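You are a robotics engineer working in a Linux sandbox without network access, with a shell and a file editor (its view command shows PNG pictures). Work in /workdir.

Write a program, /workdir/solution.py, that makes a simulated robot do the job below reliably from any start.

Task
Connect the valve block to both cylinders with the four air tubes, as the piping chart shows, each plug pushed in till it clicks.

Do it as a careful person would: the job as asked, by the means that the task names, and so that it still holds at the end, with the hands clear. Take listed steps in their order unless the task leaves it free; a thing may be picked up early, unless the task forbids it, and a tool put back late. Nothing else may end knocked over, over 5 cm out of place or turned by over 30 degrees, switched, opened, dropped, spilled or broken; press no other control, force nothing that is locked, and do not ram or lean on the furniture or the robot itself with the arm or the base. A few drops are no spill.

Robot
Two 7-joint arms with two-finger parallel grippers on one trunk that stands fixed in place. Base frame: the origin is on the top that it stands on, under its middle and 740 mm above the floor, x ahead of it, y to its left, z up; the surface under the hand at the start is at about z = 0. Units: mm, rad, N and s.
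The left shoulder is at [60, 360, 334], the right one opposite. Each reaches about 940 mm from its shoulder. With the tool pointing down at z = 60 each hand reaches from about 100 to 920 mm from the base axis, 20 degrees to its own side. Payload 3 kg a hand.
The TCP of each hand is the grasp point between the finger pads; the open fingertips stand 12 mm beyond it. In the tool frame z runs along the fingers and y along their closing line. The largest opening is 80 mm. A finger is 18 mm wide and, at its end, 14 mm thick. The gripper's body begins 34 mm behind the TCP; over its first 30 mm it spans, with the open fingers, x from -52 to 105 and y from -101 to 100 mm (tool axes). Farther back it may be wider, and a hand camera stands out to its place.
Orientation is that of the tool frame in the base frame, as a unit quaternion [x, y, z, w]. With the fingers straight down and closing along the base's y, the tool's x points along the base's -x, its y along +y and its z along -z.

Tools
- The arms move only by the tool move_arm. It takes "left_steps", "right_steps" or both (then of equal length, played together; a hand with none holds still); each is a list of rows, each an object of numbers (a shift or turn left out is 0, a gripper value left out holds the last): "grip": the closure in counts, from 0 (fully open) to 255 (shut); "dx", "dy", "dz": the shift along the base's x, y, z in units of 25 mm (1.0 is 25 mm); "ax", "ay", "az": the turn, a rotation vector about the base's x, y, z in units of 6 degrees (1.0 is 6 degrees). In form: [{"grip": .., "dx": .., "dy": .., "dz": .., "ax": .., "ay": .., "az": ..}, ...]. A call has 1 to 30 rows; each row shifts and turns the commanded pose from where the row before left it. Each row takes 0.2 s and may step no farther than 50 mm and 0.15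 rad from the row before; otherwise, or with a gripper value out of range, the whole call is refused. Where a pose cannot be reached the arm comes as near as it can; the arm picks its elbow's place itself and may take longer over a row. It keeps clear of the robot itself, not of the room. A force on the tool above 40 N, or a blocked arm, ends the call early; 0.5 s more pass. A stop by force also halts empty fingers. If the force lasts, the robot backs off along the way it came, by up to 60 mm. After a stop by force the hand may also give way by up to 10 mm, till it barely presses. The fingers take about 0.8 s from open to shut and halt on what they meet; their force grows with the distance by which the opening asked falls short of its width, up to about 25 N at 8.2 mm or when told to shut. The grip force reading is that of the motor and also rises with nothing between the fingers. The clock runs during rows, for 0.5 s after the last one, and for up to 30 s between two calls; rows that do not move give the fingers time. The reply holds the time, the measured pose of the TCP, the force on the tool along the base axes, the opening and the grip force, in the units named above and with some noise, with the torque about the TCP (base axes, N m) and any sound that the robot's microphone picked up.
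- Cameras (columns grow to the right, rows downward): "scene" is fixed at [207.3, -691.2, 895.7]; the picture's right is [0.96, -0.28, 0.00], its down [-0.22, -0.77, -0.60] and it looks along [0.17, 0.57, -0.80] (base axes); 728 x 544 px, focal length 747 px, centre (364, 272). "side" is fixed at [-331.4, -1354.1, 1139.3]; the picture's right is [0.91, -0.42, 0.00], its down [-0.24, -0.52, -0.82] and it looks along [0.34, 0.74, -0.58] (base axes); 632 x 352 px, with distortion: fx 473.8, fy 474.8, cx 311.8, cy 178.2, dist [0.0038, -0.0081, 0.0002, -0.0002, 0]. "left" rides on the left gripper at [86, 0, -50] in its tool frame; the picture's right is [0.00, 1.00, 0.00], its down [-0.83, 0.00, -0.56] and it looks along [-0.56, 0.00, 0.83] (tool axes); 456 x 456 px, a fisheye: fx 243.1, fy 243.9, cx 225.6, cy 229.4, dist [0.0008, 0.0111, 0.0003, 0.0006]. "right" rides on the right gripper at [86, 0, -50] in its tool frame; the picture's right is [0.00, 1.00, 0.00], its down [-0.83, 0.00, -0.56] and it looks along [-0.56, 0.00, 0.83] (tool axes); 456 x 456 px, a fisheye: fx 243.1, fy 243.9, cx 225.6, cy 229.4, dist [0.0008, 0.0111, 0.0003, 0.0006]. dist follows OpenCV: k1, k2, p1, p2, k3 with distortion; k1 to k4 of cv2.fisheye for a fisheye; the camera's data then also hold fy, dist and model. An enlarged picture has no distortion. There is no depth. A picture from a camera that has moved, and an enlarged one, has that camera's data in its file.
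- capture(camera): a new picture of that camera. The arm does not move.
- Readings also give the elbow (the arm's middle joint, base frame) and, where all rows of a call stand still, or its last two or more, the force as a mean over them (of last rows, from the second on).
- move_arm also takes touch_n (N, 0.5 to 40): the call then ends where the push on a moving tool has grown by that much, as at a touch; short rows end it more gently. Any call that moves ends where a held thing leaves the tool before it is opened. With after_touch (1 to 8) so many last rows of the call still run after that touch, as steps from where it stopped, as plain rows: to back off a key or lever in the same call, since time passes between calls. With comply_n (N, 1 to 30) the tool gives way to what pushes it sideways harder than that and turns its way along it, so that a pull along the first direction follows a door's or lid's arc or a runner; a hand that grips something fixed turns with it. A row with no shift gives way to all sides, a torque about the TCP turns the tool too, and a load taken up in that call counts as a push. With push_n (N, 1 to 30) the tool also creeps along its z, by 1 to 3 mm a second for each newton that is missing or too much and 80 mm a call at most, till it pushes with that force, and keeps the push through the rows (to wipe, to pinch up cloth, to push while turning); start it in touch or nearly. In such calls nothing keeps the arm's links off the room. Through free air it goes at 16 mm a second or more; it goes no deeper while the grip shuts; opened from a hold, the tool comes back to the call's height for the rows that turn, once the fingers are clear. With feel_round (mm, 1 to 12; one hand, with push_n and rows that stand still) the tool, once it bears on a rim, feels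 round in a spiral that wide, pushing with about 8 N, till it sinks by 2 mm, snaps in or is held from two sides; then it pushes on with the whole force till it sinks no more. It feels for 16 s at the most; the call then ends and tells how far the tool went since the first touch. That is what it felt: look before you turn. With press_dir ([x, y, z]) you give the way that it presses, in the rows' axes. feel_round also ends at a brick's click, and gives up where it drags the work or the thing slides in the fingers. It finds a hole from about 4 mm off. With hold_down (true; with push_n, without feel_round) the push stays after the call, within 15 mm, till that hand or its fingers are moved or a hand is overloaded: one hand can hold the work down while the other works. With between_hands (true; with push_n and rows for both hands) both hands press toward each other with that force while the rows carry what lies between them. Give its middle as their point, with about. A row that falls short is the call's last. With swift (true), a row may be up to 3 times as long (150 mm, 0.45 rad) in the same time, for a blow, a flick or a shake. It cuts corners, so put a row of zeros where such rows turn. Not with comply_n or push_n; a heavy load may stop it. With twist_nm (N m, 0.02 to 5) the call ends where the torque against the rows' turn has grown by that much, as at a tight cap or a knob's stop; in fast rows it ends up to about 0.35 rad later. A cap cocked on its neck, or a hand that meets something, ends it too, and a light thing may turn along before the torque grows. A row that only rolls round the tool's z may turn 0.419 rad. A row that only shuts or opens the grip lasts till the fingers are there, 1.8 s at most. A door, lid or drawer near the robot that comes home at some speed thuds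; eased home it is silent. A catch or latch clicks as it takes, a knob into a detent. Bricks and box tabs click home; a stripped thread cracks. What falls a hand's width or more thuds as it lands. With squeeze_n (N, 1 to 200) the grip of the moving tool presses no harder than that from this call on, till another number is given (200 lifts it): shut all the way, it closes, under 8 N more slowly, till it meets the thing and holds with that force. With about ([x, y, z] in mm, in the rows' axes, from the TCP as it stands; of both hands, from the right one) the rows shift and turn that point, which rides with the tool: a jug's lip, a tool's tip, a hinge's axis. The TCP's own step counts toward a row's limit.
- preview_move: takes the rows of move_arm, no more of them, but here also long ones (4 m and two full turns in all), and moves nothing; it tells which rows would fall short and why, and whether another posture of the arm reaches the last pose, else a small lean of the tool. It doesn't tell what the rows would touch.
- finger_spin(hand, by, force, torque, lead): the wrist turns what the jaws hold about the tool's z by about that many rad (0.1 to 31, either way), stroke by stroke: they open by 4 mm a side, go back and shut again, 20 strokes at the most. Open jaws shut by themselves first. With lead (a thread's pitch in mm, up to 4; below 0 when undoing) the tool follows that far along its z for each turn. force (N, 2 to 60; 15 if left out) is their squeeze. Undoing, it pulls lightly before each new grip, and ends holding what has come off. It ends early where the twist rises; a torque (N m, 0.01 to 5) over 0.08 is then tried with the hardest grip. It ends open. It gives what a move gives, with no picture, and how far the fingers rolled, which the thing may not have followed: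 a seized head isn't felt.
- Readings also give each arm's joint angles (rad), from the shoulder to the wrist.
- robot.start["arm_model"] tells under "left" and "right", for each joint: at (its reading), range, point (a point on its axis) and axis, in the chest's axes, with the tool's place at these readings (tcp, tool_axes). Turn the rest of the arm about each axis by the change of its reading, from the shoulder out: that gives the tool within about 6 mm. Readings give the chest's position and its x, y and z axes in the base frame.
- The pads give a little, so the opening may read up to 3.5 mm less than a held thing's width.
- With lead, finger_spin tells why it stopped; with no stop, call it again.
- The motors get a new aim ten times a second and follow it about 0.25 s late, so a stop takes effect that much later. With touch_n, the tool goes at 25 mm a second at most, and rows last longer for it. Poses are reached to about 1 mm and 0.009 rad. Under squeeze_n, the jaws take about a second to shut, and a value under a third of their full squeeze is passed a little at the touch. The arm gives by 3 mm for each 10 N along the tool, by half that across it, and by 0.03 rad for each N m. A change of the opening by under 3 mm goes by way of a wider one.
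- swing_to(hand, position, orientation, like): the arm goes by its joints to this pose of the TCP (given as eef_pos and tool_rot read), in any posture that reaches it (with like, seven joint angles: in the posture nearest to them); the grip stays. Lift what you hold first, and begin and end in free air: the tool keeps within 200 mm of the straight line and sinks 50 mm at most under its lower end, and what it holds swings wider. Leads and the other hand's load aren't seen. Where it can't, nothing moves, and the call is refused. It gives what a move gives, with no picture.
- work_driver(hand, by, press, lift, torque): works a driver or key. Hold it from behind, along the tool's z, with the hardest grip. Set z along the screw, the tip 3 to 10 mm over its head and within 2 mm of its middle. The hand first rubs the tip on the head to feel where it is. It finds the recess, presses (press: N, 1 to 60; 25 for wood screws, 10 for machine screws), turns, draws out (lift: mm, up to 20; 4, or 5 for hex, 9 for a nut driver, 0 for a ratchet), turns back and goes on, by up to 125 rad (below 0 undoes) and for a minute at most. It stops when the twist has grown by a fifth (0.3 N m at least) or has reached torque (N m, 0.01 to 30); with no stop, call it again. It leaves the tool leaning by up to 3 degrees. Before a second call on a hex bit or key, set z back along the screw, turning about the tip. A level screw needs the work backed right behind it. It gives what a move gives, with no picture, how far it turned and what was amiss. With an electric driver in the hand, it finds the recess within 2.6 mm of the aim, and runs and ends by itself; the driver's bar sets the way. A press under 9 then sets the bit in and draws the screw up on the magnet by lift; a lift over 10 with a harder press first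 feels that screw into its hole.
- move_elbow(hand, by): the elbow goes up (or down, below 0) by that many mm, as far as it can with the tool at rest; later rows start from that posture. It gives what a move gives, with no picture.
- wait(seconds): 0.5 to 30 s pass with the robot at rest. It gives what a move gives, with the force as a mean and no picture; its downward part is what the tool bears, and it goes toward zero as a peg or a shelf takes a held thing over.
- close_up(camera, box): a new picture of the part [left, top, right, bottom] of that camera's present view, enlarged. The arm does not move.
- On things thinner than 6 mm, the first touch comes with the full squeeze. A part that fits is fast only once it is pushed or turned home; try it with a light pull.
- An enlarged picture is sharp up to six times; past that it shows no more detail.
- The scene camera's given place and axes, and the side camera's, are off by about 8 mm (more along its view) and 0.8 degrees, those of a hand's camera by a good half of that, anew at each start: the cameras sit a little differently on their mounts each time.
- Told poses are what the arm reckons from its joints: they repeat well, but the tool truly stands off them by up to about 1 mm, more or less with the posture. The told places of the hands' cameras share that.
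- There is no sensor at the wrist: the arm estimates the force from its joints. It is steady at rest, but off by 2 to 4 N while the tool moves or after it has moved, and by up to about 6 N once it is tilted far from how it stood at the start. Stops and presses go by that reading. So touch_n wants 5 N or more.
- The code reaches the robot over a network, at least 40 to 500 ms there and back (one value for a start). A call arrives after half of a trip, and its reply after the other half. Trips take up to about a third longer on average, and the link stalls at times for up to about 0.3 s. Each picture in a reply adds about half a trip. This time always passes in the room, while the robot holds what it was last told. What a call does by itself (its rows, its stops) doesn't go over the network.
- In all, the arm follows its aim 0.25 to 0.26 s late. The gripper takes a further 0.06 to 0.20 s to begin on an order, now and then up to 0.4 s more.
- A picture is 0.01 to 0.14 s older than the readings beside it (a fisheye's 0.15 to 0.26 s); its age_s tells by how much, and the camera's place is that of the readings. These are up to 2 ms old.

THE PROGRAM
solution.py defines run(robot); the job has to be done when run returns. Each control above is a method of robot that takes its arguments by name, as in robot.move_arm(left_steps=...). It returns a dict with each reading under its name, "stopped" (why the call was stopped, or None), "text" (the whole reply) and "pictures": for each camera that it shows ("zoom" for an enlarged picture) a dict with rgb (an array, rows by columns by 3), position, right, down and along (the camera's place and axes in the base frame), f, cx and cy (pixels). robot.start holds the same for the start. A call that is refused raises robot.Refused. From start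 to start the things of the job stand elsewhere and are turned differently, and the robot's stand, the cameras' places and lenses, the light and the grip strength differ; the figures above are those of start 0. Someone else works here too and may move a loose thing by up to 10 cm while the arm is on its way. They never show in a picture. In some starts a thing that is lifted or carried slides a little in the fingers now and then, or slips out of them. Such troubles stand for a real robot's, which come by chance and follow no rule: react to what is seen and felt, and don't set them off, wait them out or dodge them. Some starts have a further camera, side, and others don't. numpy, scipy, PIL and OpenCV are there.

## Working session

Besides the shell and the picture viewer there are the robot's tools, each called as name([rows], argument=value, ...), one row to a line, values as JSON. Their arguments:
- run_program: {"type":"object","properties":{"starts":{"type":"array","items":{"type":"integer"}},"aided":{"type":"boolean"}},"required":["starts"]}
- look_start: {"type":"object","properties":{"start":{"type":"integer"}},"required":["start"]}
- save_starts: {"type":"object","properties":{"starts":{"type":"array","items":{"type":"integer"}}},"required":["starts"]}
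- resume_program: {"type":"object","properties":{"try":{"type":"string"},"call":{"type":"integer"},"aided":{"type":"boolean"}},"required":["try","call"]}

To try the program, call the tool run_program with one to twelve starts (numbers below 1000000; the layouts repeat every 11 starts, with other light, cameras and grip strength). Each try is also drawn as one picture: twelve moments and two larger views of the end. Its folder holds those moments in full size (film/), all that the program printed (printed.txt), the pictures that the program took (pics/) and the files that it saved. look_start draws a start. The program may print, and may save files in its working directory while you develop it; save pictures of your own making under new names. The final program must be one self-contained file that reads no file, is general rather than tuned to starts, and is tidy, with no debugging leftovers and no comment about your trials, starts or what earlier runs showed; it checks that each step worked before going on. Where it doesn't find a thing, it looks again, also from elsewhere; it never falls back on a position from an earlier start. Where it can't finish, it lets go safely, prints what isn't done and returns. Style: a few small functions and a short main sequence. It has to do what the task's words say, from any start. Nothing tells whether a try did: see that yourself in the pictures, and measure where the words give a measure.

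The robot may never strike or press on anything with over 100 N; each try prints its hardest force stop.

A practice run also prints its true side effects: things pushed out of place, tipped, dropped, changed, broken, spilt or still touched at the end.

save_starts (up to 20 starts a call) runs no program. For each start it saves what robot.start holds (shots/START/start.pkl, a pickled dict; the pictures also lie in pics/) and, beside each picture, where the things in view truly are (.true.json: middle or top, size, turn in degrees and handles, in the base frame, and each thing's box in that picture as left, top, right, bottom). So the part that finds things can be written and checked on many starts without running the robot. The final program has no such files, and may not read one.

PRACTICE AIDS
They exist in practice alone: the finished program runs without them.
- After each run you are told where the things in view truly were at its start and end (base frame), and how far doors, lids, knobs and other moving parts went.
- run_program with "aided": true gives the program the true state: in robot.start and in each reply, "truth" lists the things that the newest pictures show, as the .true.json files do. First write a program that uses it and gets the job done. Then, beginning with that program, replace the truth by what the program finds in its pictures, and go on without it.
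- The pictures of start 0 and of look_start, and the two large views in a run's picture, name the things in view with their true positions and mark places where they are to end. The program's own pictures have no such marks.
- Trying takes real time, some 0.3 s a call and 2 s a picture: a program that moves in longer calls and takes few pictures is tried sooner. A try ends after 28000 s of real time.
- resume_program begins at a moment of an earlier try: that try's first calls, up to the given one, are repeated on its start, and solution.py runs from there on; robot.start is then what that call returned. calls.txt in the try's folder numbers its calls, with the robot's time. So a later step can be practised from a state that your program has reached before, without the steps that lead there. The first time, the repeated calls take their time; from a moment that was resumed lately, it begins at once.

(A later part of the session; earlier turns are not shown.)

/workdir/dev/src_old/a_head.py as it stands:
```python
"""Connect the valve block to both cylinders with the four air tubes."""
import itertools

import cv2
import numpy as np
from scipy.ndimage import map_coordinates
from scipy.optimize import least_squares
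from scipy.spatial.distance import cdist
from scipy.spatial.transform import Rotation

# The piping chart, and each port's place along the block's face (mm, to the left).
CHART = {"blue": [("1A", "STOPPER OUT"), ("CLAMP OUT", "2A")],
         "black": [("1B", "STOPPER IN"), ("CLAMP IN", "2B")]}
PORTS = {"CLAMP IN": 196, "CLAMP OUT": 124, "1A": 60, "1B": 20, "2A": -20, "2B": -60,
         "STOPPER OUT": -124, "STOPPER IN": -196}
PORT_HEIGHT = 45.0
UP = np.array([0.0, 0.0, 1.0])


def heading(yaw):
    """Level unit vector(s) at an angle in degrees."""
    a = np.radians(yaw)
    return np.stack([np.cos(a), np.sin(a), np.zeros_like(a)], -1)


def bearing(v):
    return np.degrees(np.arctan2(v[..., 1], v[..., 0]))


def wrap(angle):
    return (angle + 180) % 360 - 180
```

```bash
cd /workdir && ls && wc -l src/*.py dev/*.py && cat src/a_head.py
```

```text
__pycache__
build.sh
dev
mont.py
pics
runs
shots
solution.py
src
start0
v
    38 src/a_head.py
   131 src/b_cam.py
   190 src/c_map.py
   106 src/d_arm.py
   173 src/e_grip.py
   223 src/f_plan.py
   260 src/g_act.py
    81 dev/base.py
    32 dev/cam.py
    21 dev/dbg.py
    21 dev/e1.py
    24 dev/e10.py
    51 dev/e11.py
    34 dev/e12.py
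    77 dev/e13.py
    25 dev/e14.py
    22 dev/e15.py
    34 dev/e16.py
    33 dev/e17.py
    36 dev/e18.py
    38 dev/e2.py
    38 dev/e3.py
    40 dev/e4.py
    11 dev/e5.py
    15 dev/e6.py
    22 dev/e7.py
    30 dev/e8.py
    25 dev/e9.py
    99 dev/episode.py
     8 dev/fk.py
    75 dev/sim.py
    16 dev/t_cal.py
    25 dev/t_col.py
    29 dev/t_fit.py
    28 dev/t_ik.py
    13 dev/t_map.py
    27 dev/t_plan.py
    21 dev/t_reach.py
    22 dev/t_scan.py
    44 dev/t_sim1.py
    12 dev/t_sim2.py
    21 dev/vo.py
    76 dev/wrap.py
  2347 total
"""Connect the valve block to both cylinders with the four air tubes."""
import functools
import itertools
from collections import namedtuple

import cv2
import numpy as np
from scipy.ndimage import map_coordinates
from scipy.optimize import least_squares
from scipy.spatial.distance import cdist
from scipy.spatial.transform import Rotation

# The piping chart, in an order in which each tube's free plug comes to lie clear of the loops before it.
CHART = [("black", "STOPPER IN", "1B"), ("blue", "STOPPER OUT", "1A"),
         ("black", "2B", "CLAMP IN"), ("blue", "2A", "CLAMP OUT")]
PARTNER = {a: b for _, *pair in CHART for a, b in (pair, pair[::-1])}
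COLOUR = {port: colour for colour, *pair in CHART for port in pair}
# Each port's place along the block's face (mm, to the left).
PORTS = {"CLAMP IN": 196, "CLAMP OUT": 124, "1A": 60, "1B": 20, "2A": -20, "2B": -60,
         "STOPPER OUT": -124, "STOPPER IN": -196}
PORT_HEIGHT = 45.0
UP = np.array([0.0, 0.0, 1.0])


def heading(yaw):
    """Level unit vector(s) at an angle in degrees."""
    a = np.radians(yaw)
    return np.stack([np.cos(a), np.sin(a), np.zeros_like(a)], -1)


def bearing(v):
    return np.degrees(np.arctan2(v[..., 1], v[..., 0]))


def wrap(angle):
    return (angle + 180) % 360 - 180
```

```bash
cd /workdir && cat src/f_plan.py
```

```text
# ---------------------------------------------------------------- choosing the next move

# A pile is the tubes as (colour, tube) pairs; where two of them cross, the later one lies on top.
# A step of a plan: the tube at this place in the pile, taken by this hold, comes to lie like after.
Step = namedtuple("Step", "cost place hold after")
# A step made ready for an arm: grip, go along way, then push the plug into port or let go.
Move = namedtuple("Move", "kind colour grip way port")
# About how many moves follow a hold that doesn't lead to a port.
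FURTHER = np.where(KIND == "rake", 2.5, 1 + OVERHANG / 300)


def next_pair(pile):
    """The colour and ports that the next loose tube goes to; none while one is half connected."""
    filled = {port for _, tube in pile for port in tube.ports}
    if all(PARTNER[port] in filled for port in filled):
        for colour, *ports in CHART:
            if not filled & set(ports) and any(c == colour and not tube.ports for c, tube in pile):
                return colour, tuple(ports)
    return None, ()


def moved(pile, step):
    return pile[:step.place] + pile[step.place + 1:] + ((pile[step.place][0], step.after),)


class Planner:
    """Searches for the cheapest steps from the tubes as they are seen to four loops."""

    def __init__(self, table, block, pile, setbacks):
        self.table, self.block, self.pile, self.setbacks = table, block, tuple(pile), setbacks
        brass = cv2.morphologyEx(table.layers["brass"], cv2.MORPH_OPEN, np.ones((9, 9))) > 0.5
        bulky = cv2.morphologyEx(table.layers["filled"] * table.open * table.seen, cv2.MORPH_OPEN,
                                 np.ones((41, 41))) > 0.7
        tops = np.select([bulky, brass, ~table.seen], [175.0, 42.0, 55.0], -50.0)
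        tops[[0, -1]] = tops[:, [0, -1]] = 55.0
        table.layers["top"] = cv2.dilate(tops, np.ones((11, 11)))
        table.layers["gap"] = cv2.distanceTransform((~brass).astype(np.uint8), cv2.DIST_L2, 3)
        self.lines = [line for line in LINES if table.at("gap", line.balls).min() > 30]
        self.bends = {port: [bent(block, port, load) for load in np.arange(2.25, 5.1, 0.25)] for port in PORTS}
        self.loops = {port: looped(block, port) for port in PORTS}
        for name in ("holds", "crowding", "crossing", "plugging", "in_the_way", "rake", "ranked"):
            setattr(self, name, functools.cache(getattr(self, name)))

    def awkwardness(self, poses):
        """The cost of low poses for their nearness to the robot, the block and other things."""
        points = hand_points(poses, HAND)
        depth, along, z = np.moveaxis(self.block.local(points), -1, 0)
        top = self.table.at("top", points)
        for front, width, height in ((-9, 255, 7), (-2, 262, 83), (1, 62, 109), (22, 62, 132)):
            top = np.maximum(top, np.where((depth > front) & (abs(along) < width), height, -50))
        margin = reach_margin(poses)
        cost = 0.4 * ramp(-margin, -20, 0) + 10 * ramp(-margin, 0, 25)
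        for place, weight in self.setbacks:
            cost += weight * (abs(poses - place).max(-1) < 12)
        return cost + NEVER * ((z < top).any(-1) | (margin < -25))

    def hazard(self, before, after):
        """The cost of a tube's sliding from one place to another near things that it could upset."""
        gaps = self.table.at("gap", np.linspace(before, before * 0 + after, 9)).min(1)
        return max(0, min(gaps[0], 45) - gaps.min()) / 8

    def holds(self, tube):
        """The poses of a tube's holds, and what each costs whatever the other tubes do."""
        grips, exist = grips_on(tube, self.block)
        cost = self.awkwardness(grips) + NEVER * ~exist + OVERHANG / 500 * (KIND == "tube")
        if tube.ports and tube.doubt[0]:
            shifts = np.outer([-1, 1], [tube.doubt[0], 0, 0, 0, 0])[:, None]
            cost[0, :2] += 0.25 * np.minimum(self.awkwardness(grips[0, :2] + shifts), 3).sum(0)
        return grips, cost + self.hazard(tube.points, [200, 0, 0]) * (KIND != "rake")

    def crowding(self, tube, other):
        """For each hold on a tube, the cost of another one's being near the fingers or under the hand."""
        grips, own = self.holds(tube)
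        cost, usable = np.zeros(own.shape), own < NEVER
        room = finger_room(KIND[usable], grips[usable], other.balls)
        spread = 5 + np.hypot(tube.doubt[AT[usable], None], other.balls[:, 4])
        cost[usable] = (0.4 * ramp(-room, -25, -4) + 7 * ramp(-room / spread, -1, 1)).max(1)
        if other.ports:
            depth, along, z = np.moveaxis(self.block.local(hand_points(grips, HAND)), -1, 0)
            for port in other.ports:
                cost += NEVER * ((depth > -46) & (abs(along - PORTS[port]) < 14) & (z < 57)).any(-1)
        return cost

    def crossing(self, a, b):
        """How likely it is that two tubes lie across each other."""
        a, b = a.balls, b.balls
        spread = 5 + np.hypot(a[:, 4, None], b[:, 4])
        return ramp((a[:, 3, None] + b[:, 3] - cdist(a[:, :2], b[:, :2])) / spread, -1, 0.3).max()

    def costs(self, pile, place, most=np.inf):
        """The cost of each hold on the tube at this place in the pile."""
        tube = pile[place][1]
        cost = self.holds(tube)[1]
        for k, (_, other) in enumerate(pile):
            if k != place:
                burden = (k > place) * self.crossing(tube, other) * (BURDEN + 1.5 * bool(other.ports))
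                late = 2.5 * bool(other.ports)
                cost = cost + np.minimum(self.crowding(tube, other) + np.where(KIND == "rake", late, burden), most)
        return cost

    def plugging(self, tube, port):
        """The cost of each hold for putting its plug into a port, so that a plain loop comes of it."""
        grips = self.holds(tube)[0]
        turn = np.sign(PORTS[PARTNER[port]] - PORTS[port])
        clear_of_valves = (LEAN == PITCH) | (abs(PORTS[port]) > 170)
        in_reach = (LEAN == 0) | (arm_for(grips) * self.block.port(port)[1] > -315)
        fits = (KIND == "plug") & (grips[..., 3] * turn < 30 * bool(tube.ports)) & clear_of_valves & in_reach
        return np.where(fits, 0.1 * (LEAN == 0) + 1.0 * (turn < 0 and not tube.ports), NEVER)

    def in_the_way(self, other, port):
        """What another tube adds to the cost of each way in which a tube from this port may come to lie."""
        costs = np.array([self.crowding(bend, other)[0, 0] for bend in self.bends[port]])
        if other.ports:
            return costs
        return np.minimum(costs + 2 * self.crossing(other, self.loops[port]), 1.6)

    def guess(self, pile):
        """About how many moves are still needed, besides plugging in."""
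        next_colour, ports = next_pair(pile)
        total, starts = 0, []
        for place, (colour, tube) in enumerate(pile):
            if len(tube.ports) == 2:
                continue
            costs = self.costs(pile, place, 1.6)
            usual = self.plugging(tube, PARTNER[tube.ports[0]] if tube.ports else "2B")
            moves = min((costs + np.minimum(usual, FURTHER + len(tube.ports))).min(), 8)
            total += moves
            for port, extra in zip(ports, (0, 1.0)) if colour == next_colour and not tube.ports else ():
                landing = [self.holds(bend)[1][0, 0] for bend in self.bends[port]] + sum(
                    (self.in_the_way(other, port) for _, other in pile if other is not tube), np.zeros(1))
                starts.append((costs + np.minimum(self.plugging(tube, port), FURTHER + extra)).min() - moves + landing.min())
        return total + min(min(starts, default=0), 8)

    def rake(self, tube, hold):
        """Where a rake's stroke ends, how the tube lies then, and what that costs."""
        grip = self.holds(tube)[0][hold]
        stroke = -(self.block.local(grip[:3])[0] + 135) * self.block.inward
        stop, after = on_table(grip[:3] + stroke, grip[3], -25), raked(tube, AT[hold], stroke)
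        cost = self.awkwardness(stop) + self.hazard(tube.points, after.points) + abs(OVERHANG[hold] - 90) / 250
        return stop, after, cost

    def steps(self, pile):
        """The steps that a pile allows, each with its easiest hold."""
        next_colour, ports = next_pair(pile)
        filled = [port for _, tube in pile for port in tube.ports]
        price = 1 + 0.04 * len(filled)
        for place, (colour, tube) in enumerate(pile):
            if len(tube.ports) == 2:
                continue
            others = [other for _, other in pile if other is not tube]
            grips, costs = self.holds(tube)[0], self.costs(pile, place)
            choices = []
            if tube.ports and PARTNER[tube.ports[0]] not in filled:
                port = PARTNER[tube.ports[0]]
                choices.append((self.plugging(tube, port), self.loops[port]))
            elif not tube.ports and colour == next_colour:
                choices += [(self.plugging(tube, port), after) for port in ports for after in self.bends[port]]
            for after in self.bends[tube.ports[0]] if tube.ports else self.lines:
                if after is not tube and after not in others:
                    puts, awkward = self.holds(after)
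                    unfit = (KIND == "rake") | (arm_for(grips) != arm_for(puts[0]))
                    room = awkward[0] + sum(self.crowding(after, other)[0] for other in others)
                    across = sum(self.crossing(after, other) * (0.15 + 3 * bool(other.ports))
                                 for other in others) if not tube.ports else 1
                    choices.append((price + across + 0.6 * room + NEVER * unfit, after))
            for extra, after in choices:
                hold = divmod((costs + extra).argmin(), KIND.shape[1])
                yield Step((costs + extra)[hold], place, hold, after)
            for hold in zip(*np.nonzero((KIND == "rake") & (costs < NEVER))):
                _, after, extra = self.rake(tube, hold)
                yield Step(costs[hold] + extra + price, place, hold, after)

    def ranked(self, pile):
        """The steps that a pile allows, the most promising first."""
        now = self.guess(pile)

        def rank(step):
            plugs = len(step.after.ports) - len(pile[step.place][1].ports)
            gain = now - self.guess(moved(pile, step))
            return step.cost - 1.3 * gain - 0.5 * plugs + 3 * (gain < 0.2 and not plugs)

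        steps = sorted((step for step in self.steps(pile) if step.cost < 12), key=lambda step: step.cost)
        return sorted(steps[:150], key=rank)

    def cost_to_finish(self, pile):
        """The cost of going on with the most promising step each time."""
        total, passed = 0, {pile}
        while any(len(tube.ports) < 2 for _, tube in pile):
            step = next((step for step in self.ranked(pile) if moved(pile, step) not in passed), None)
            if not step or len(passed) > 18:
                return total + 3 * sum(2 - len(tube.ports) for _, tube in pile)
            total, pile = total + step.cost, moved(pile, step)
            passed.add(pile)
        return total

    def best_steps(self):
        """The steps for now, best first: the promising ones are judged by playing them to the end."""
        steps = self.ranked(self.pile)
        sorts = [(step.place, KIND[step.hold] == "rake", len(step.after.ports)) for step in steps]
        played = [step for i, step in enumerate(steps) if sorts[:i].count(sorts[i]) < 2][:9]
        if not played or len(played[0].after.ports) < 2:
            played.sort(key=lambda step: 1.2 * step.cost + self.cost_to_finish(moved(self.pile, step)))
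        return played + steps

    def move(self, step):
        (colour, tube), hold, after = self.pile[step.place], step.hold, step.after
        kind, grip = KIND[hold], self.holds(tube)[0][hold]
        port = next((p for p in after.ports if p not in tube.ports), None)
        if port:
            put = at_port(self.block, port, 48, grip)
        else:
            put = self.holds(after)[0][0, hold[1]] + [0, 0, 4, 0, 0]
        if kind == "rake":
            way = [self.rake(tube, hold)[0]]
        elif tube.ports:
            way = way_across(grip, put, 115 if port else 60 + 0.4 * OVERHANG[hold])
        else:
            way = way_over(grip, TUBE_LENGTH + 55 - OVERHANG[hold], tube.points[LAST * (1 - hold[0])],
                           after.ends[0 if port else 1], put)
        return Move(kind, colour, grip, way, port)


BURDEN = 1.0
```

```bash
cd /workdir && cat src/e_grip.py src/g_act.py
```

```text
# ---------------------------------------------------------------- holds and ways

PITCH = 20.0            # lean of the fingers on a plug, which keeps the hand off the valves
ON_PLUG = 11.5          # how far ahead of the collar's end a plug is gripped
OPENING = {"plug": 22, "tube": 14, "rake": 0}
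NEVER = 50.0            # the cost of what can't be done; a move costs about 1
HAND = np.array([(x, y, z) for y in np.linspace(-102, 102, 13)
                 for x, z in ((-20, -34), (20, -34), (-30, -60), (30, -60))]
                + [(x, y * side, z) for side in (-1, 1) for x, y, z in
                   ((-52, 16, -42), (-31, 16, -42), (72, 12, -44), (105, 12, -44), (105, 12, -80),
                    (-12, 30, -22), (12, 30, -22), (-9, 16, 12), (9, 16, 12))])
# The holds that every tube offers: a row for each end, by kind, steps from that end, and pitch.
KIND, STEPS, LEAN = (np.array([column, column]) for column in zip(
    ("plug", 0, PITCH), ("plug", 0, 0),
    *[("tube", i, pitch) for i in range(2, LAST // 2, 2) for pitch in (PITCH, 0)],
    *[("rake", i, -38) for i in range(4, LAST // 2 + 1, 2)]))
AT = np.array([STEPS[0], LAST - STEPS[1]])
OVERHANG = STEPS * TUBE_LENGTH / LAST


def on_table(point, yaw, pitch):
    """The pose(s) over a point at which the fingertips just clear the table."""
    lean = np.radians(np.abs(pitch))
    height = 12 * np.cos(lean) + 9 * np.sin(lean) + 1.3
    return np.stack([point[..., 0], point[..., 1], height, yaw, pitch], -1)


def at_port(block, port, gap, grip):
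    """The pose, this far from the face, that lines up a plug which was taken with this grip."""
    return pose(block.port(port) - gap * block.inward + (grip[2] - 7) * UP, block.yaw, grip[4])


def arm_for(poses):
    """The left arm (1) works with the fingers turned to the right, and the right arm (-1) to the left."""
    return np.where(poses[..., 3] < 0, 1, -1)


def hand_points(poses, points):
    ahead, lean = heading(poses[..., 3]), np.radians(poses[..., 4:])
    axes = [-np.cos(lean) * ahead - np.sin(lean) * UP, heading(poses[..., 3] + 90),
            np.sin(lean) * ahead - np.cos(lean) * UP]
    return poses[..., None, :3] + np.asarray(points, float) @ np.stack(axes, -2)


def reach_margin(poses):
    """Roughly how far (mm) low poses stay inside the room that the robot's own body leaves."""
    sides = arm_for(poses)
    points = hand_points(poses, [(0, y, -70) for y in range(-80, 81, 40)]
                         + [(58, 0, -70), (0, 0, -120), (0, 0, -197)])
    points = points[..., 0] + 1j * points[..., 1] * sides[..., None]
    hand, flange, wrist = points[..., :-2], points[..., -2], points[..., -1]
    return np.min([abs(hand + 11).min(-1) - 86, abs(wrist + 80) - 175,
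                   abs(hand - (60 - 360j)).min(-1) - 147, abs(wrist - (60 - 360j)) - 190,
                   abs(flange - (60 + 360j)) - 290], 0)


def grips_on(tube, block):
    """The poses of a tube's holds, and which of them exist."""
    points = tube.points[AT]
    toward_end = tube.points[np.maximum(AT - 2, 0)] - tube.points[np.minimum(AT + 2, LAST)]
    yaws = wrap(bearing(toward_end) + [[0], [180]])
    depth = block.local(points)[..., 0]
    rake = KIND == "rake"
    exist = np.where(rake, (-118 < depth) & (depth < -17) & (not tube.ports), OVERHANG < 200 - 100 * len(tube.ports))
    points[rake] += np.minimum(11, -17 - depth[rake, None]) * block.inward
    yaws[rake] = block.yaw + np.where(points[rake][:, 1] > 0, 180, -180)
    for k, end in enumerate(tube.ends):
        if end is None:
            exist[k, :2] = False
        elif end.port:
            exist[k] = False
        else:
            points[k, :2], yaws[k, :2] = end.rear + ON_PLUG * heading(end.yaw), end.yaw
    return on_table(points, yaws, LEAN), exist


def finger_room(kind, grips, balls):
    """How far (mm) the fingers stay, at each grip, from each of these balls."""
    plug, rake = kind[:, None] == "plug", kind[:, None] == "rake"
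    ahead, aside = (way @ balls[:, :3].T - (way * grips[:, :3]).sum(1, keepdims=True)
                    for way in (heading(grips[:, 3]), heading(grips[:, 3] + 90)))
    high = balls[:, 2] > 16
    behind = np.where(rake, -1, -10 - 0.8 * high * grips[:, 4:]) - ahead
    front = np.where(rake, grips[:, :1] - 170, 13)
    width = np.select([plug, rake], [OPENING["plug"], 4], OPENING["tube"]) / 2 + 14
    room = np.maximum(np.maximum(behind, ahead - front), abs(aside) - width)
    before_plug = np.maximum(np.maximum(behind, ahead - 33), abs(aside) - 4)
    return np.where(plug, np.minimum(room, before_plug), room) - balls[:, 3] - 6 * high


def way_to(grip):
    return [pose([max(grip[0], 190), grip[1], 200], *grip[3:]), raised(grip, 130)]


def way_up(low, top, side):
    """The way on which a tube's long tail leaves the table with little sliding. Reversed, it lands."""
    way = [raised(low, 110)]
    for share, height in ((0.05, 0.25), (0.22, 0.44), (0.47, 0.61), (0.73, 0.74), (1, 0.85), (1, 1)):
        p = raised(low + share * (top - low), max(110, height * top[2]))
        p[0] = max(p[0], np.interp(p[2], [200, 280, 340], [168, 140, 95]))
        p[1] = side * min(side * p[1], np.interp(p[2], [200, 280, 390], [40, 70, 160]))
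        if p[2] > 230 and side * p[3] < -45:
            p[1] = side * max(side * p[1], -160 - max(p[0] - 170, 0))
        way.append(p)
    return way


def way_over(grip, tail, far_from, far_to, put):
    """Lift a loose tube till its tail hangs free, and lay it down again from its far plug on."""
    side = arm_for(grip)
    lift = np.clip((grip[:2] + far_from[:2]) / 2, [170, -130], [230, 130])
    behind, aim = 0.3 * tail - 48, far_to.rear + [20 if put[2] > PORT_HEIGHT else -12, 0, 0]
    least = np.degrees(np.arccos(max((aim[0] - 100) / behind, -0.55))) if aim[0] < 100 else 0
    yaw = np.sign(far_to.yaw) * max(abs(far_to.yaw), least)
    land = aim - behind * heading(yaw)
    up = way_up(grip, pose([*lift, tail + 30], *grip[3:]), side)
    down = way_up(put, pose([*land[:2], tail + 30], within_turn(yaw + 180, side), put[4]), side)
    return up + down[-1:] * 4 + down[::-1] + [put]


def way_across(grip, put, height):
    """Carry the free end of a tube that is fast in a port."""
    return [raised(grip, height), pose([max(grip[0], 175), grip[1], height], *grip[3:]),
            pose([max(put[0], 175), put[1], height], *put[3:]), raised(put, height), put]


# ---------------------------------------------------------------- how tubes will lie

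def laid(points, doubt, port=None):
    """A tube along these points, its second end loose or in a port."""
    ends = [End(points[i] * [1, 1, 0] + 7 * UP, bearing(points[i] - points[j]))
            for i, j in ((0, 1), (LAST, LAST - 1))]
    if port:
        ends[1] = End(points[LAST], ends[1].yaw, port=port)
    return Tube(ends, points, doubt=doubt)


def straight(side, near, far):
    """A tube as an arm lays it across the table, with its ends this far ahead of the robot."""
    along = heading(side * np.degrees(np.arccos((far - near) / TUBE_LENGTH)))
    return laid([near, -196 * side, 0] + np.outer(SHARE, along) * TUBE_LENGTH, (3, 22))


def bent(block, port, load):
    """The curve of a tube that is fast in a port, held by its free plug's friction on the table."""
    angles, bend = [0.0], 0.0
    for _ in range(LAST - 1):
        bend += load * np.sin(angles[-1] - np.radians(97)) / LAST
        angles.append(angles[-1] + bend / LAST)
    turns = np.degrees(np.array(angles[::-1]) - angles[-1]) * np.sign(PORTS[port] - PORTS[PARTNER[port]])
    steps = np.r_[[0 * UP], heading(block.yaw + 180 + turns) * TUBE_LENGTH / LAST]
    return laid((block.collar(port) + steps.cumsum(0))[::-1], (18, 0), port)


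def looped(block, port):
    """Roughly the loop that a tube makes from a port to its partner."""
    a, b = block.collar(port), block.collar(PARTNER[port])
    angle = np.pi * SHARE[:, None]
    depth = (186 - 0.29 * np.linalg.norm(b - a)) * np.abs(np.sin(angle)) ** 0.7
    points = (a + b) / 2 + (a - b) / 2 * np.cos(angle) * (1 + 0.4 * np.sin(angle)) - depth * block.inward
    return Tube([End(a, block.yaw, port=port), End(b, block.yaw, port=PARTNER[port])], points)


def raked(tube, at, stroke):
    """A tube after one of its points has been dragged, so that it swings about its far end."""
    reach = np.linalg.norm(tube.points - tube.points[0 if at > LAST / 2 else LAST], axis=1)
    return laid(tube.points + np.outer(np.minimum(reach / reach[at], 1.1), stroke), (12, 12))


LINES = [straight(side, near, far) for side in (1, -1) for far in (85, 115, 150, 195)
         for near in (60, 80, 100, 120, 140, 170, 200)]


# ---------------------------------------------------------------- looking

SURVEY = ([25, 75, 225, 275], [127, 75, 327, 275], [226, 75, 426, 275])
AIM = [128, 72, 328, 272]


def stand_back(arm):
    here = arm.pose()
    arm.go(*[raised(p, max(p[2], here[2])) for p in way_to(here)[::-1]])
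    arm.to_lookout()


def locate_block(arm):
    """Find the ports, and with them how this arm's camera sits. Gives whether that worked."""
    for aside in (0, -60, 60):
        arm.go(LOOK + [0, aside, 0, 0, 0])
        views = [arm.view()]
        block = find_block(views[0])
        if block:
            x, y = min(block.middle[0] - 75, 300), block.middle[1] / 2
            for place in ([x - 20, y, 190, 0, 0], [x, y + 70, 130, -35, 0],
                          [x, y, 110, 0, PITCH], [x, y - 70, 130, 35, 0]):
                arm.go(np.array(place))
                views.append(arm.view())
            stand_back(arm)
            fit = calibrate([view.picture for view in views], block)
            if fit:
                arm.block, arm.mount = fit
                return True
    return False


def survey(arm, plugged, aside):
    """A map of the table and the tubes on it, seen from the lookout or from beside it."""
    if aside:
        arm.go(LOOK + [0, aside, 0, 0, 0])
    views = [arm.view(box) for box in SURVEY]
    table = Map(views, arm.block, 6, (-60, -500), (arm.block.middle[0] + 30, 380))
    tubes = [tube for colour in ("blue", "black") for tube in
             find_tubes(table, arm.block, colour, [port for port in sorted(plugged) if COLOUR[port] == colour])]
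    return table, tubes


def aim(arm, move):
    """Look again from over a grip. Gives the grip put right, or None if the tube isn't there."""
    grip, ahead = move.grip, heading(move.grip[3])
    spot = grip[:3] * [1, 1, 0] + (7 if move.kind == "plug" else 4) * UP
    near = Map([arm.view(AIM)], arm.block, spot[2], spot[:2] - 75, spot[:2] + 75)
    if move.kind == "plug":
        for end in near.plugs(move.colour, near.open):
            shift, turn = end.rear + ON_PLUG * heading(end.yaw) - spot, wrap(end.yaw - grip[3])
            if end.score > 0.35 and np.linalg.norm(shift) < 14 and abs(turn) < 25:
                return grip + [*shift, turn, 0]
        return None
    aside, turn = (a.reshape(-1, 1) for a in np.meshgrid(np.arange(-9, 9.1, 0.5), np.arange(-20, 21, 4)))
    shifts = aside * np.cross(UP, ahead)
    lines = spot + shifts[:, None] + np.arange(-10, 11, 2)[:, None] * heading(grip[3] + turn)
    near.layers["soft"] = blur(near.layers[move.colour], 2)
    fit = near.at("soft", lines).mean(1) - 0.005 * abs(aside[:, 0])
    return grip + [*shifts[fit.argmax()], 0, 0] if fit.max() > 0.4 else None


# ---------------------------------------------------------------- handling tubes

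WIDTHS = {"plug": (12, 17.5), "tube": (2.5, 8)}


def holding(arm, kind):
    return WIDTHS[kind][0] < arm.read("opening") < WIDTHS[kind][1]


def lower(arm, grip):
    """Bring the fingers down to a grip, feeling for what is in the way. Gives whether they got there."""
    if arm.go(raised(grip, grip[2] + 25), step=25):
        return False
    if arm.go(grip, step=5, touch_n=8) and arm.pose()[2] > grip[2] + 2:
        arm.go(grip, step=2, touch_n=8)
    return arm.pose()[2] < grip[2] + 2.5


def take(arm, move):
    """Grip a tube. Gives the pose at which the fingers have it, or None."""
    if arm.go(*way_to(move.grip)):
        return None
    arm.grip(OPENING[move.kind])
    grip = aim(arm, move)
    if grip is not None and lower(arm, grip):
        arm.grip(0)
        if holding(arm, move.kind):
            return arm.pose()
        arm.grip(OPENING[move.kind])
    return None


def carry(arm, kind, way):
    """Take what the fingers hold along a way. Gives whether it came to the end of it."""
    if arm.go(*way[:-1], step=18) or not holding(arm, kind):
        return False
    arm.go(way[-1], step=5, touch_n=10)
    return holding(arm, kind) and arm.pose()[2] < way[-1][2] + 12


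def put_back(arm, kind, way):
    """Go back along a way, as far as the fingers have come, and let go where it began."""
    if holding(arm, kind):
        here = np.linalg.norm(np.array(way)[1:, :3] - arm.pose()[:3], axis=1).argmin() + 1
        carry(arm, kind, way[here:0:-1] + [way[0] + [0, 0, 3, 0, 0]])
    arm.grip(OPENING[kind])


def rake(arm, move):
    """Draw a tube away from the block with the shut fingers."""
    if not arm.go(*way_to(move.grip)):
        arm.grip(0)
        lower(arm, move.grip)
        if arm.pose()[2] < move.grip[2] + 4:
            arm.go(move.way[0], step=5, touch_n=12)


def press(arm, port, grip):
    """Push the held plug toward its seat. Gives whether it clicked."""
    arm.heard("snap")
    arm.go(at_port(arm.block, port, 13, grip), step=2, touch_n=24)
    return arm.heard("snap")


def regrip(arm, port, grip):
    """Take hold of the plug that is in a port. Gives whether there is one."""
    arm.grip(OPENING["plug"])
    arm.go(at_port(arm.block, port, 27, grip), step=5, touch_n=10)
    arm.grip(0)
    return holding(arm, "plug")


def push_home(arm, port, grip):
    """Push the held plug into its port, feeling for the hole if it meets the rim. Gives whether it clicked."""
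    arm.go(at_port(arm.block, port, 48, grip), step=5)
    if press(arm, port, grip):
        return True
    if arm.block.local(arm.pose()[:3])[0] < -27:
        arm.run([row()] * 3, push_n=22, feel_round=6, press_dir=arm.block.inward.tolist())
        if arm.heard("snap"):
            return True
    in_hole = arm.block.local(arm.pose()[:3])[0] > -27
    return in_hole and any(regrip(arm, port, grip) and press(arm, port, grip) for _ in range(2))


def leave_port(arm, port, grip):
    arm.grip(OPENING["plug"] + 2)
    arm.go(at_port(arm.block, port, 33, grip), step=5)


def perform(arm, move):
    """Make a move. Gives whether it went as meant."""
    if move.kind == "rake":
        rake(arm, move)
        return False
    grip = take(arm, move)
    if grip is None:
        return False
    done = carry(arm, move.kind, move.way)
    if done and move.port:
        done = push_home(arm, move.port, grip)
        if done:
            leave_port(arm, move.port, grip)
            return True
        arm.go(move.way[-1], step=5)
    if done:
        arm.grip(OPENING[move.kind] + 2)
    else:
        put_back(arm, move.kind, [grip] + move.way)
    return done


def still_home(arm, port):
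    """Feel for the plug in a port and press it in again. Gives whether it is there."""
    pitch = PITCH * (arm.side * arm.block.port(port)[1] > -315)
    grip = on_table(0 * UP, 0, pitch)
    seat = at_port(arm.block, port, 27, grip)
    arm.go(raised(seat, 130))
    arm.grip(OPENING["plug"])
    there = lower(arm, seat) and regrip(arm, port, grip)
    if there:
        press(arm, port, grip)
        leave_port(arm, port, grip)
    arm.go(raised(arm.pose(), 130))
    return there


# ---------------------------------------------------------------- the job

class Job:
    def __init__(self, robot):
        self.arms = {side: Arm(robot, side) for side in (1, -1)}
        self.arm = None         # the one at work; the other is parked
        self.plugged = set()
        self.setbacks = []      # (pose, cost) of grips that were out of reach or came to nothing

    def use(self, side):
        if self.arm is not self.arms[side]:
            if self.arm:
                self.arm.park()
            self.arm = self.arms[side]
            self.arm.to_lookout()
        return self.arm

    def get_ready(self):
        for arm in self.arms.values():
            arm.park()
        return all(locate_block(self.use(side)) for side in (1, -1))

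    def choose(self, table, tubes):
        """The best move whose whole way an arm can go, with that arm at hand, or None."""
        for _ in range(6):
            planner = Planner(table, self.arm.block, tubes, self.setbacks)
            for move in map(planner.move, planner.best_steps()[:25]):
                arm, approach = self.use(arm_for(move.grip).item()), way_to(move.grip) + [move.grip]
                if arm.can_reach(*approach, *move.way):
                    return move
                if not arm.can_reach(*approach):
                    self.setbacks.append((move.grip, NEVER))
                    break
            else:
                return None
        return None

    def check_ports(self):
        """After the sound of a plug coming out, find out which ones are still in."""
        while any([arm.heard("pop") for arm in self.arms.values()]):
            arm = self.use(1)
            self.plugged = {port for port in sorted(self.plugged, key=PORTS.get) if still_home(arm, port)}
            stand_back(arm)

    def connect(self):
        """Look, make the best move, and so on till all the ports are filled."""
        views = itertools.cycle((70, -70, 35, -35))
        for _ in range(45):
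            table, tubes = survey(self.arm, self.plugged, 0)
            if len(tubes) < len(CHART):
                table, tubes = survey(self.arm, self.plugged, next(views))
            if len(self.plugged) == len(PORTS):
                return
            move = self.choose(table, tubes) or self.choose(*survey(self.arm, self.plugged, next(views)))
            if not move:
                return
            if not perform(self.arm, move):
                self.setbacks.append((move.grip, 1.0))
            elif move.port:
                self.plugged.add(move.port)
            stand_back(self.arm)
            self.check_ports()


def run(robot):
    job = Job(robot)
    if job.get_ready():
        job.connect()
    job.arm.park()
    missing = [port for port in PORTS if port not in job.plugged]
    print("Not done: no plug in " + ", ".join(missing) if missing else "All four tubes are connected.")
```

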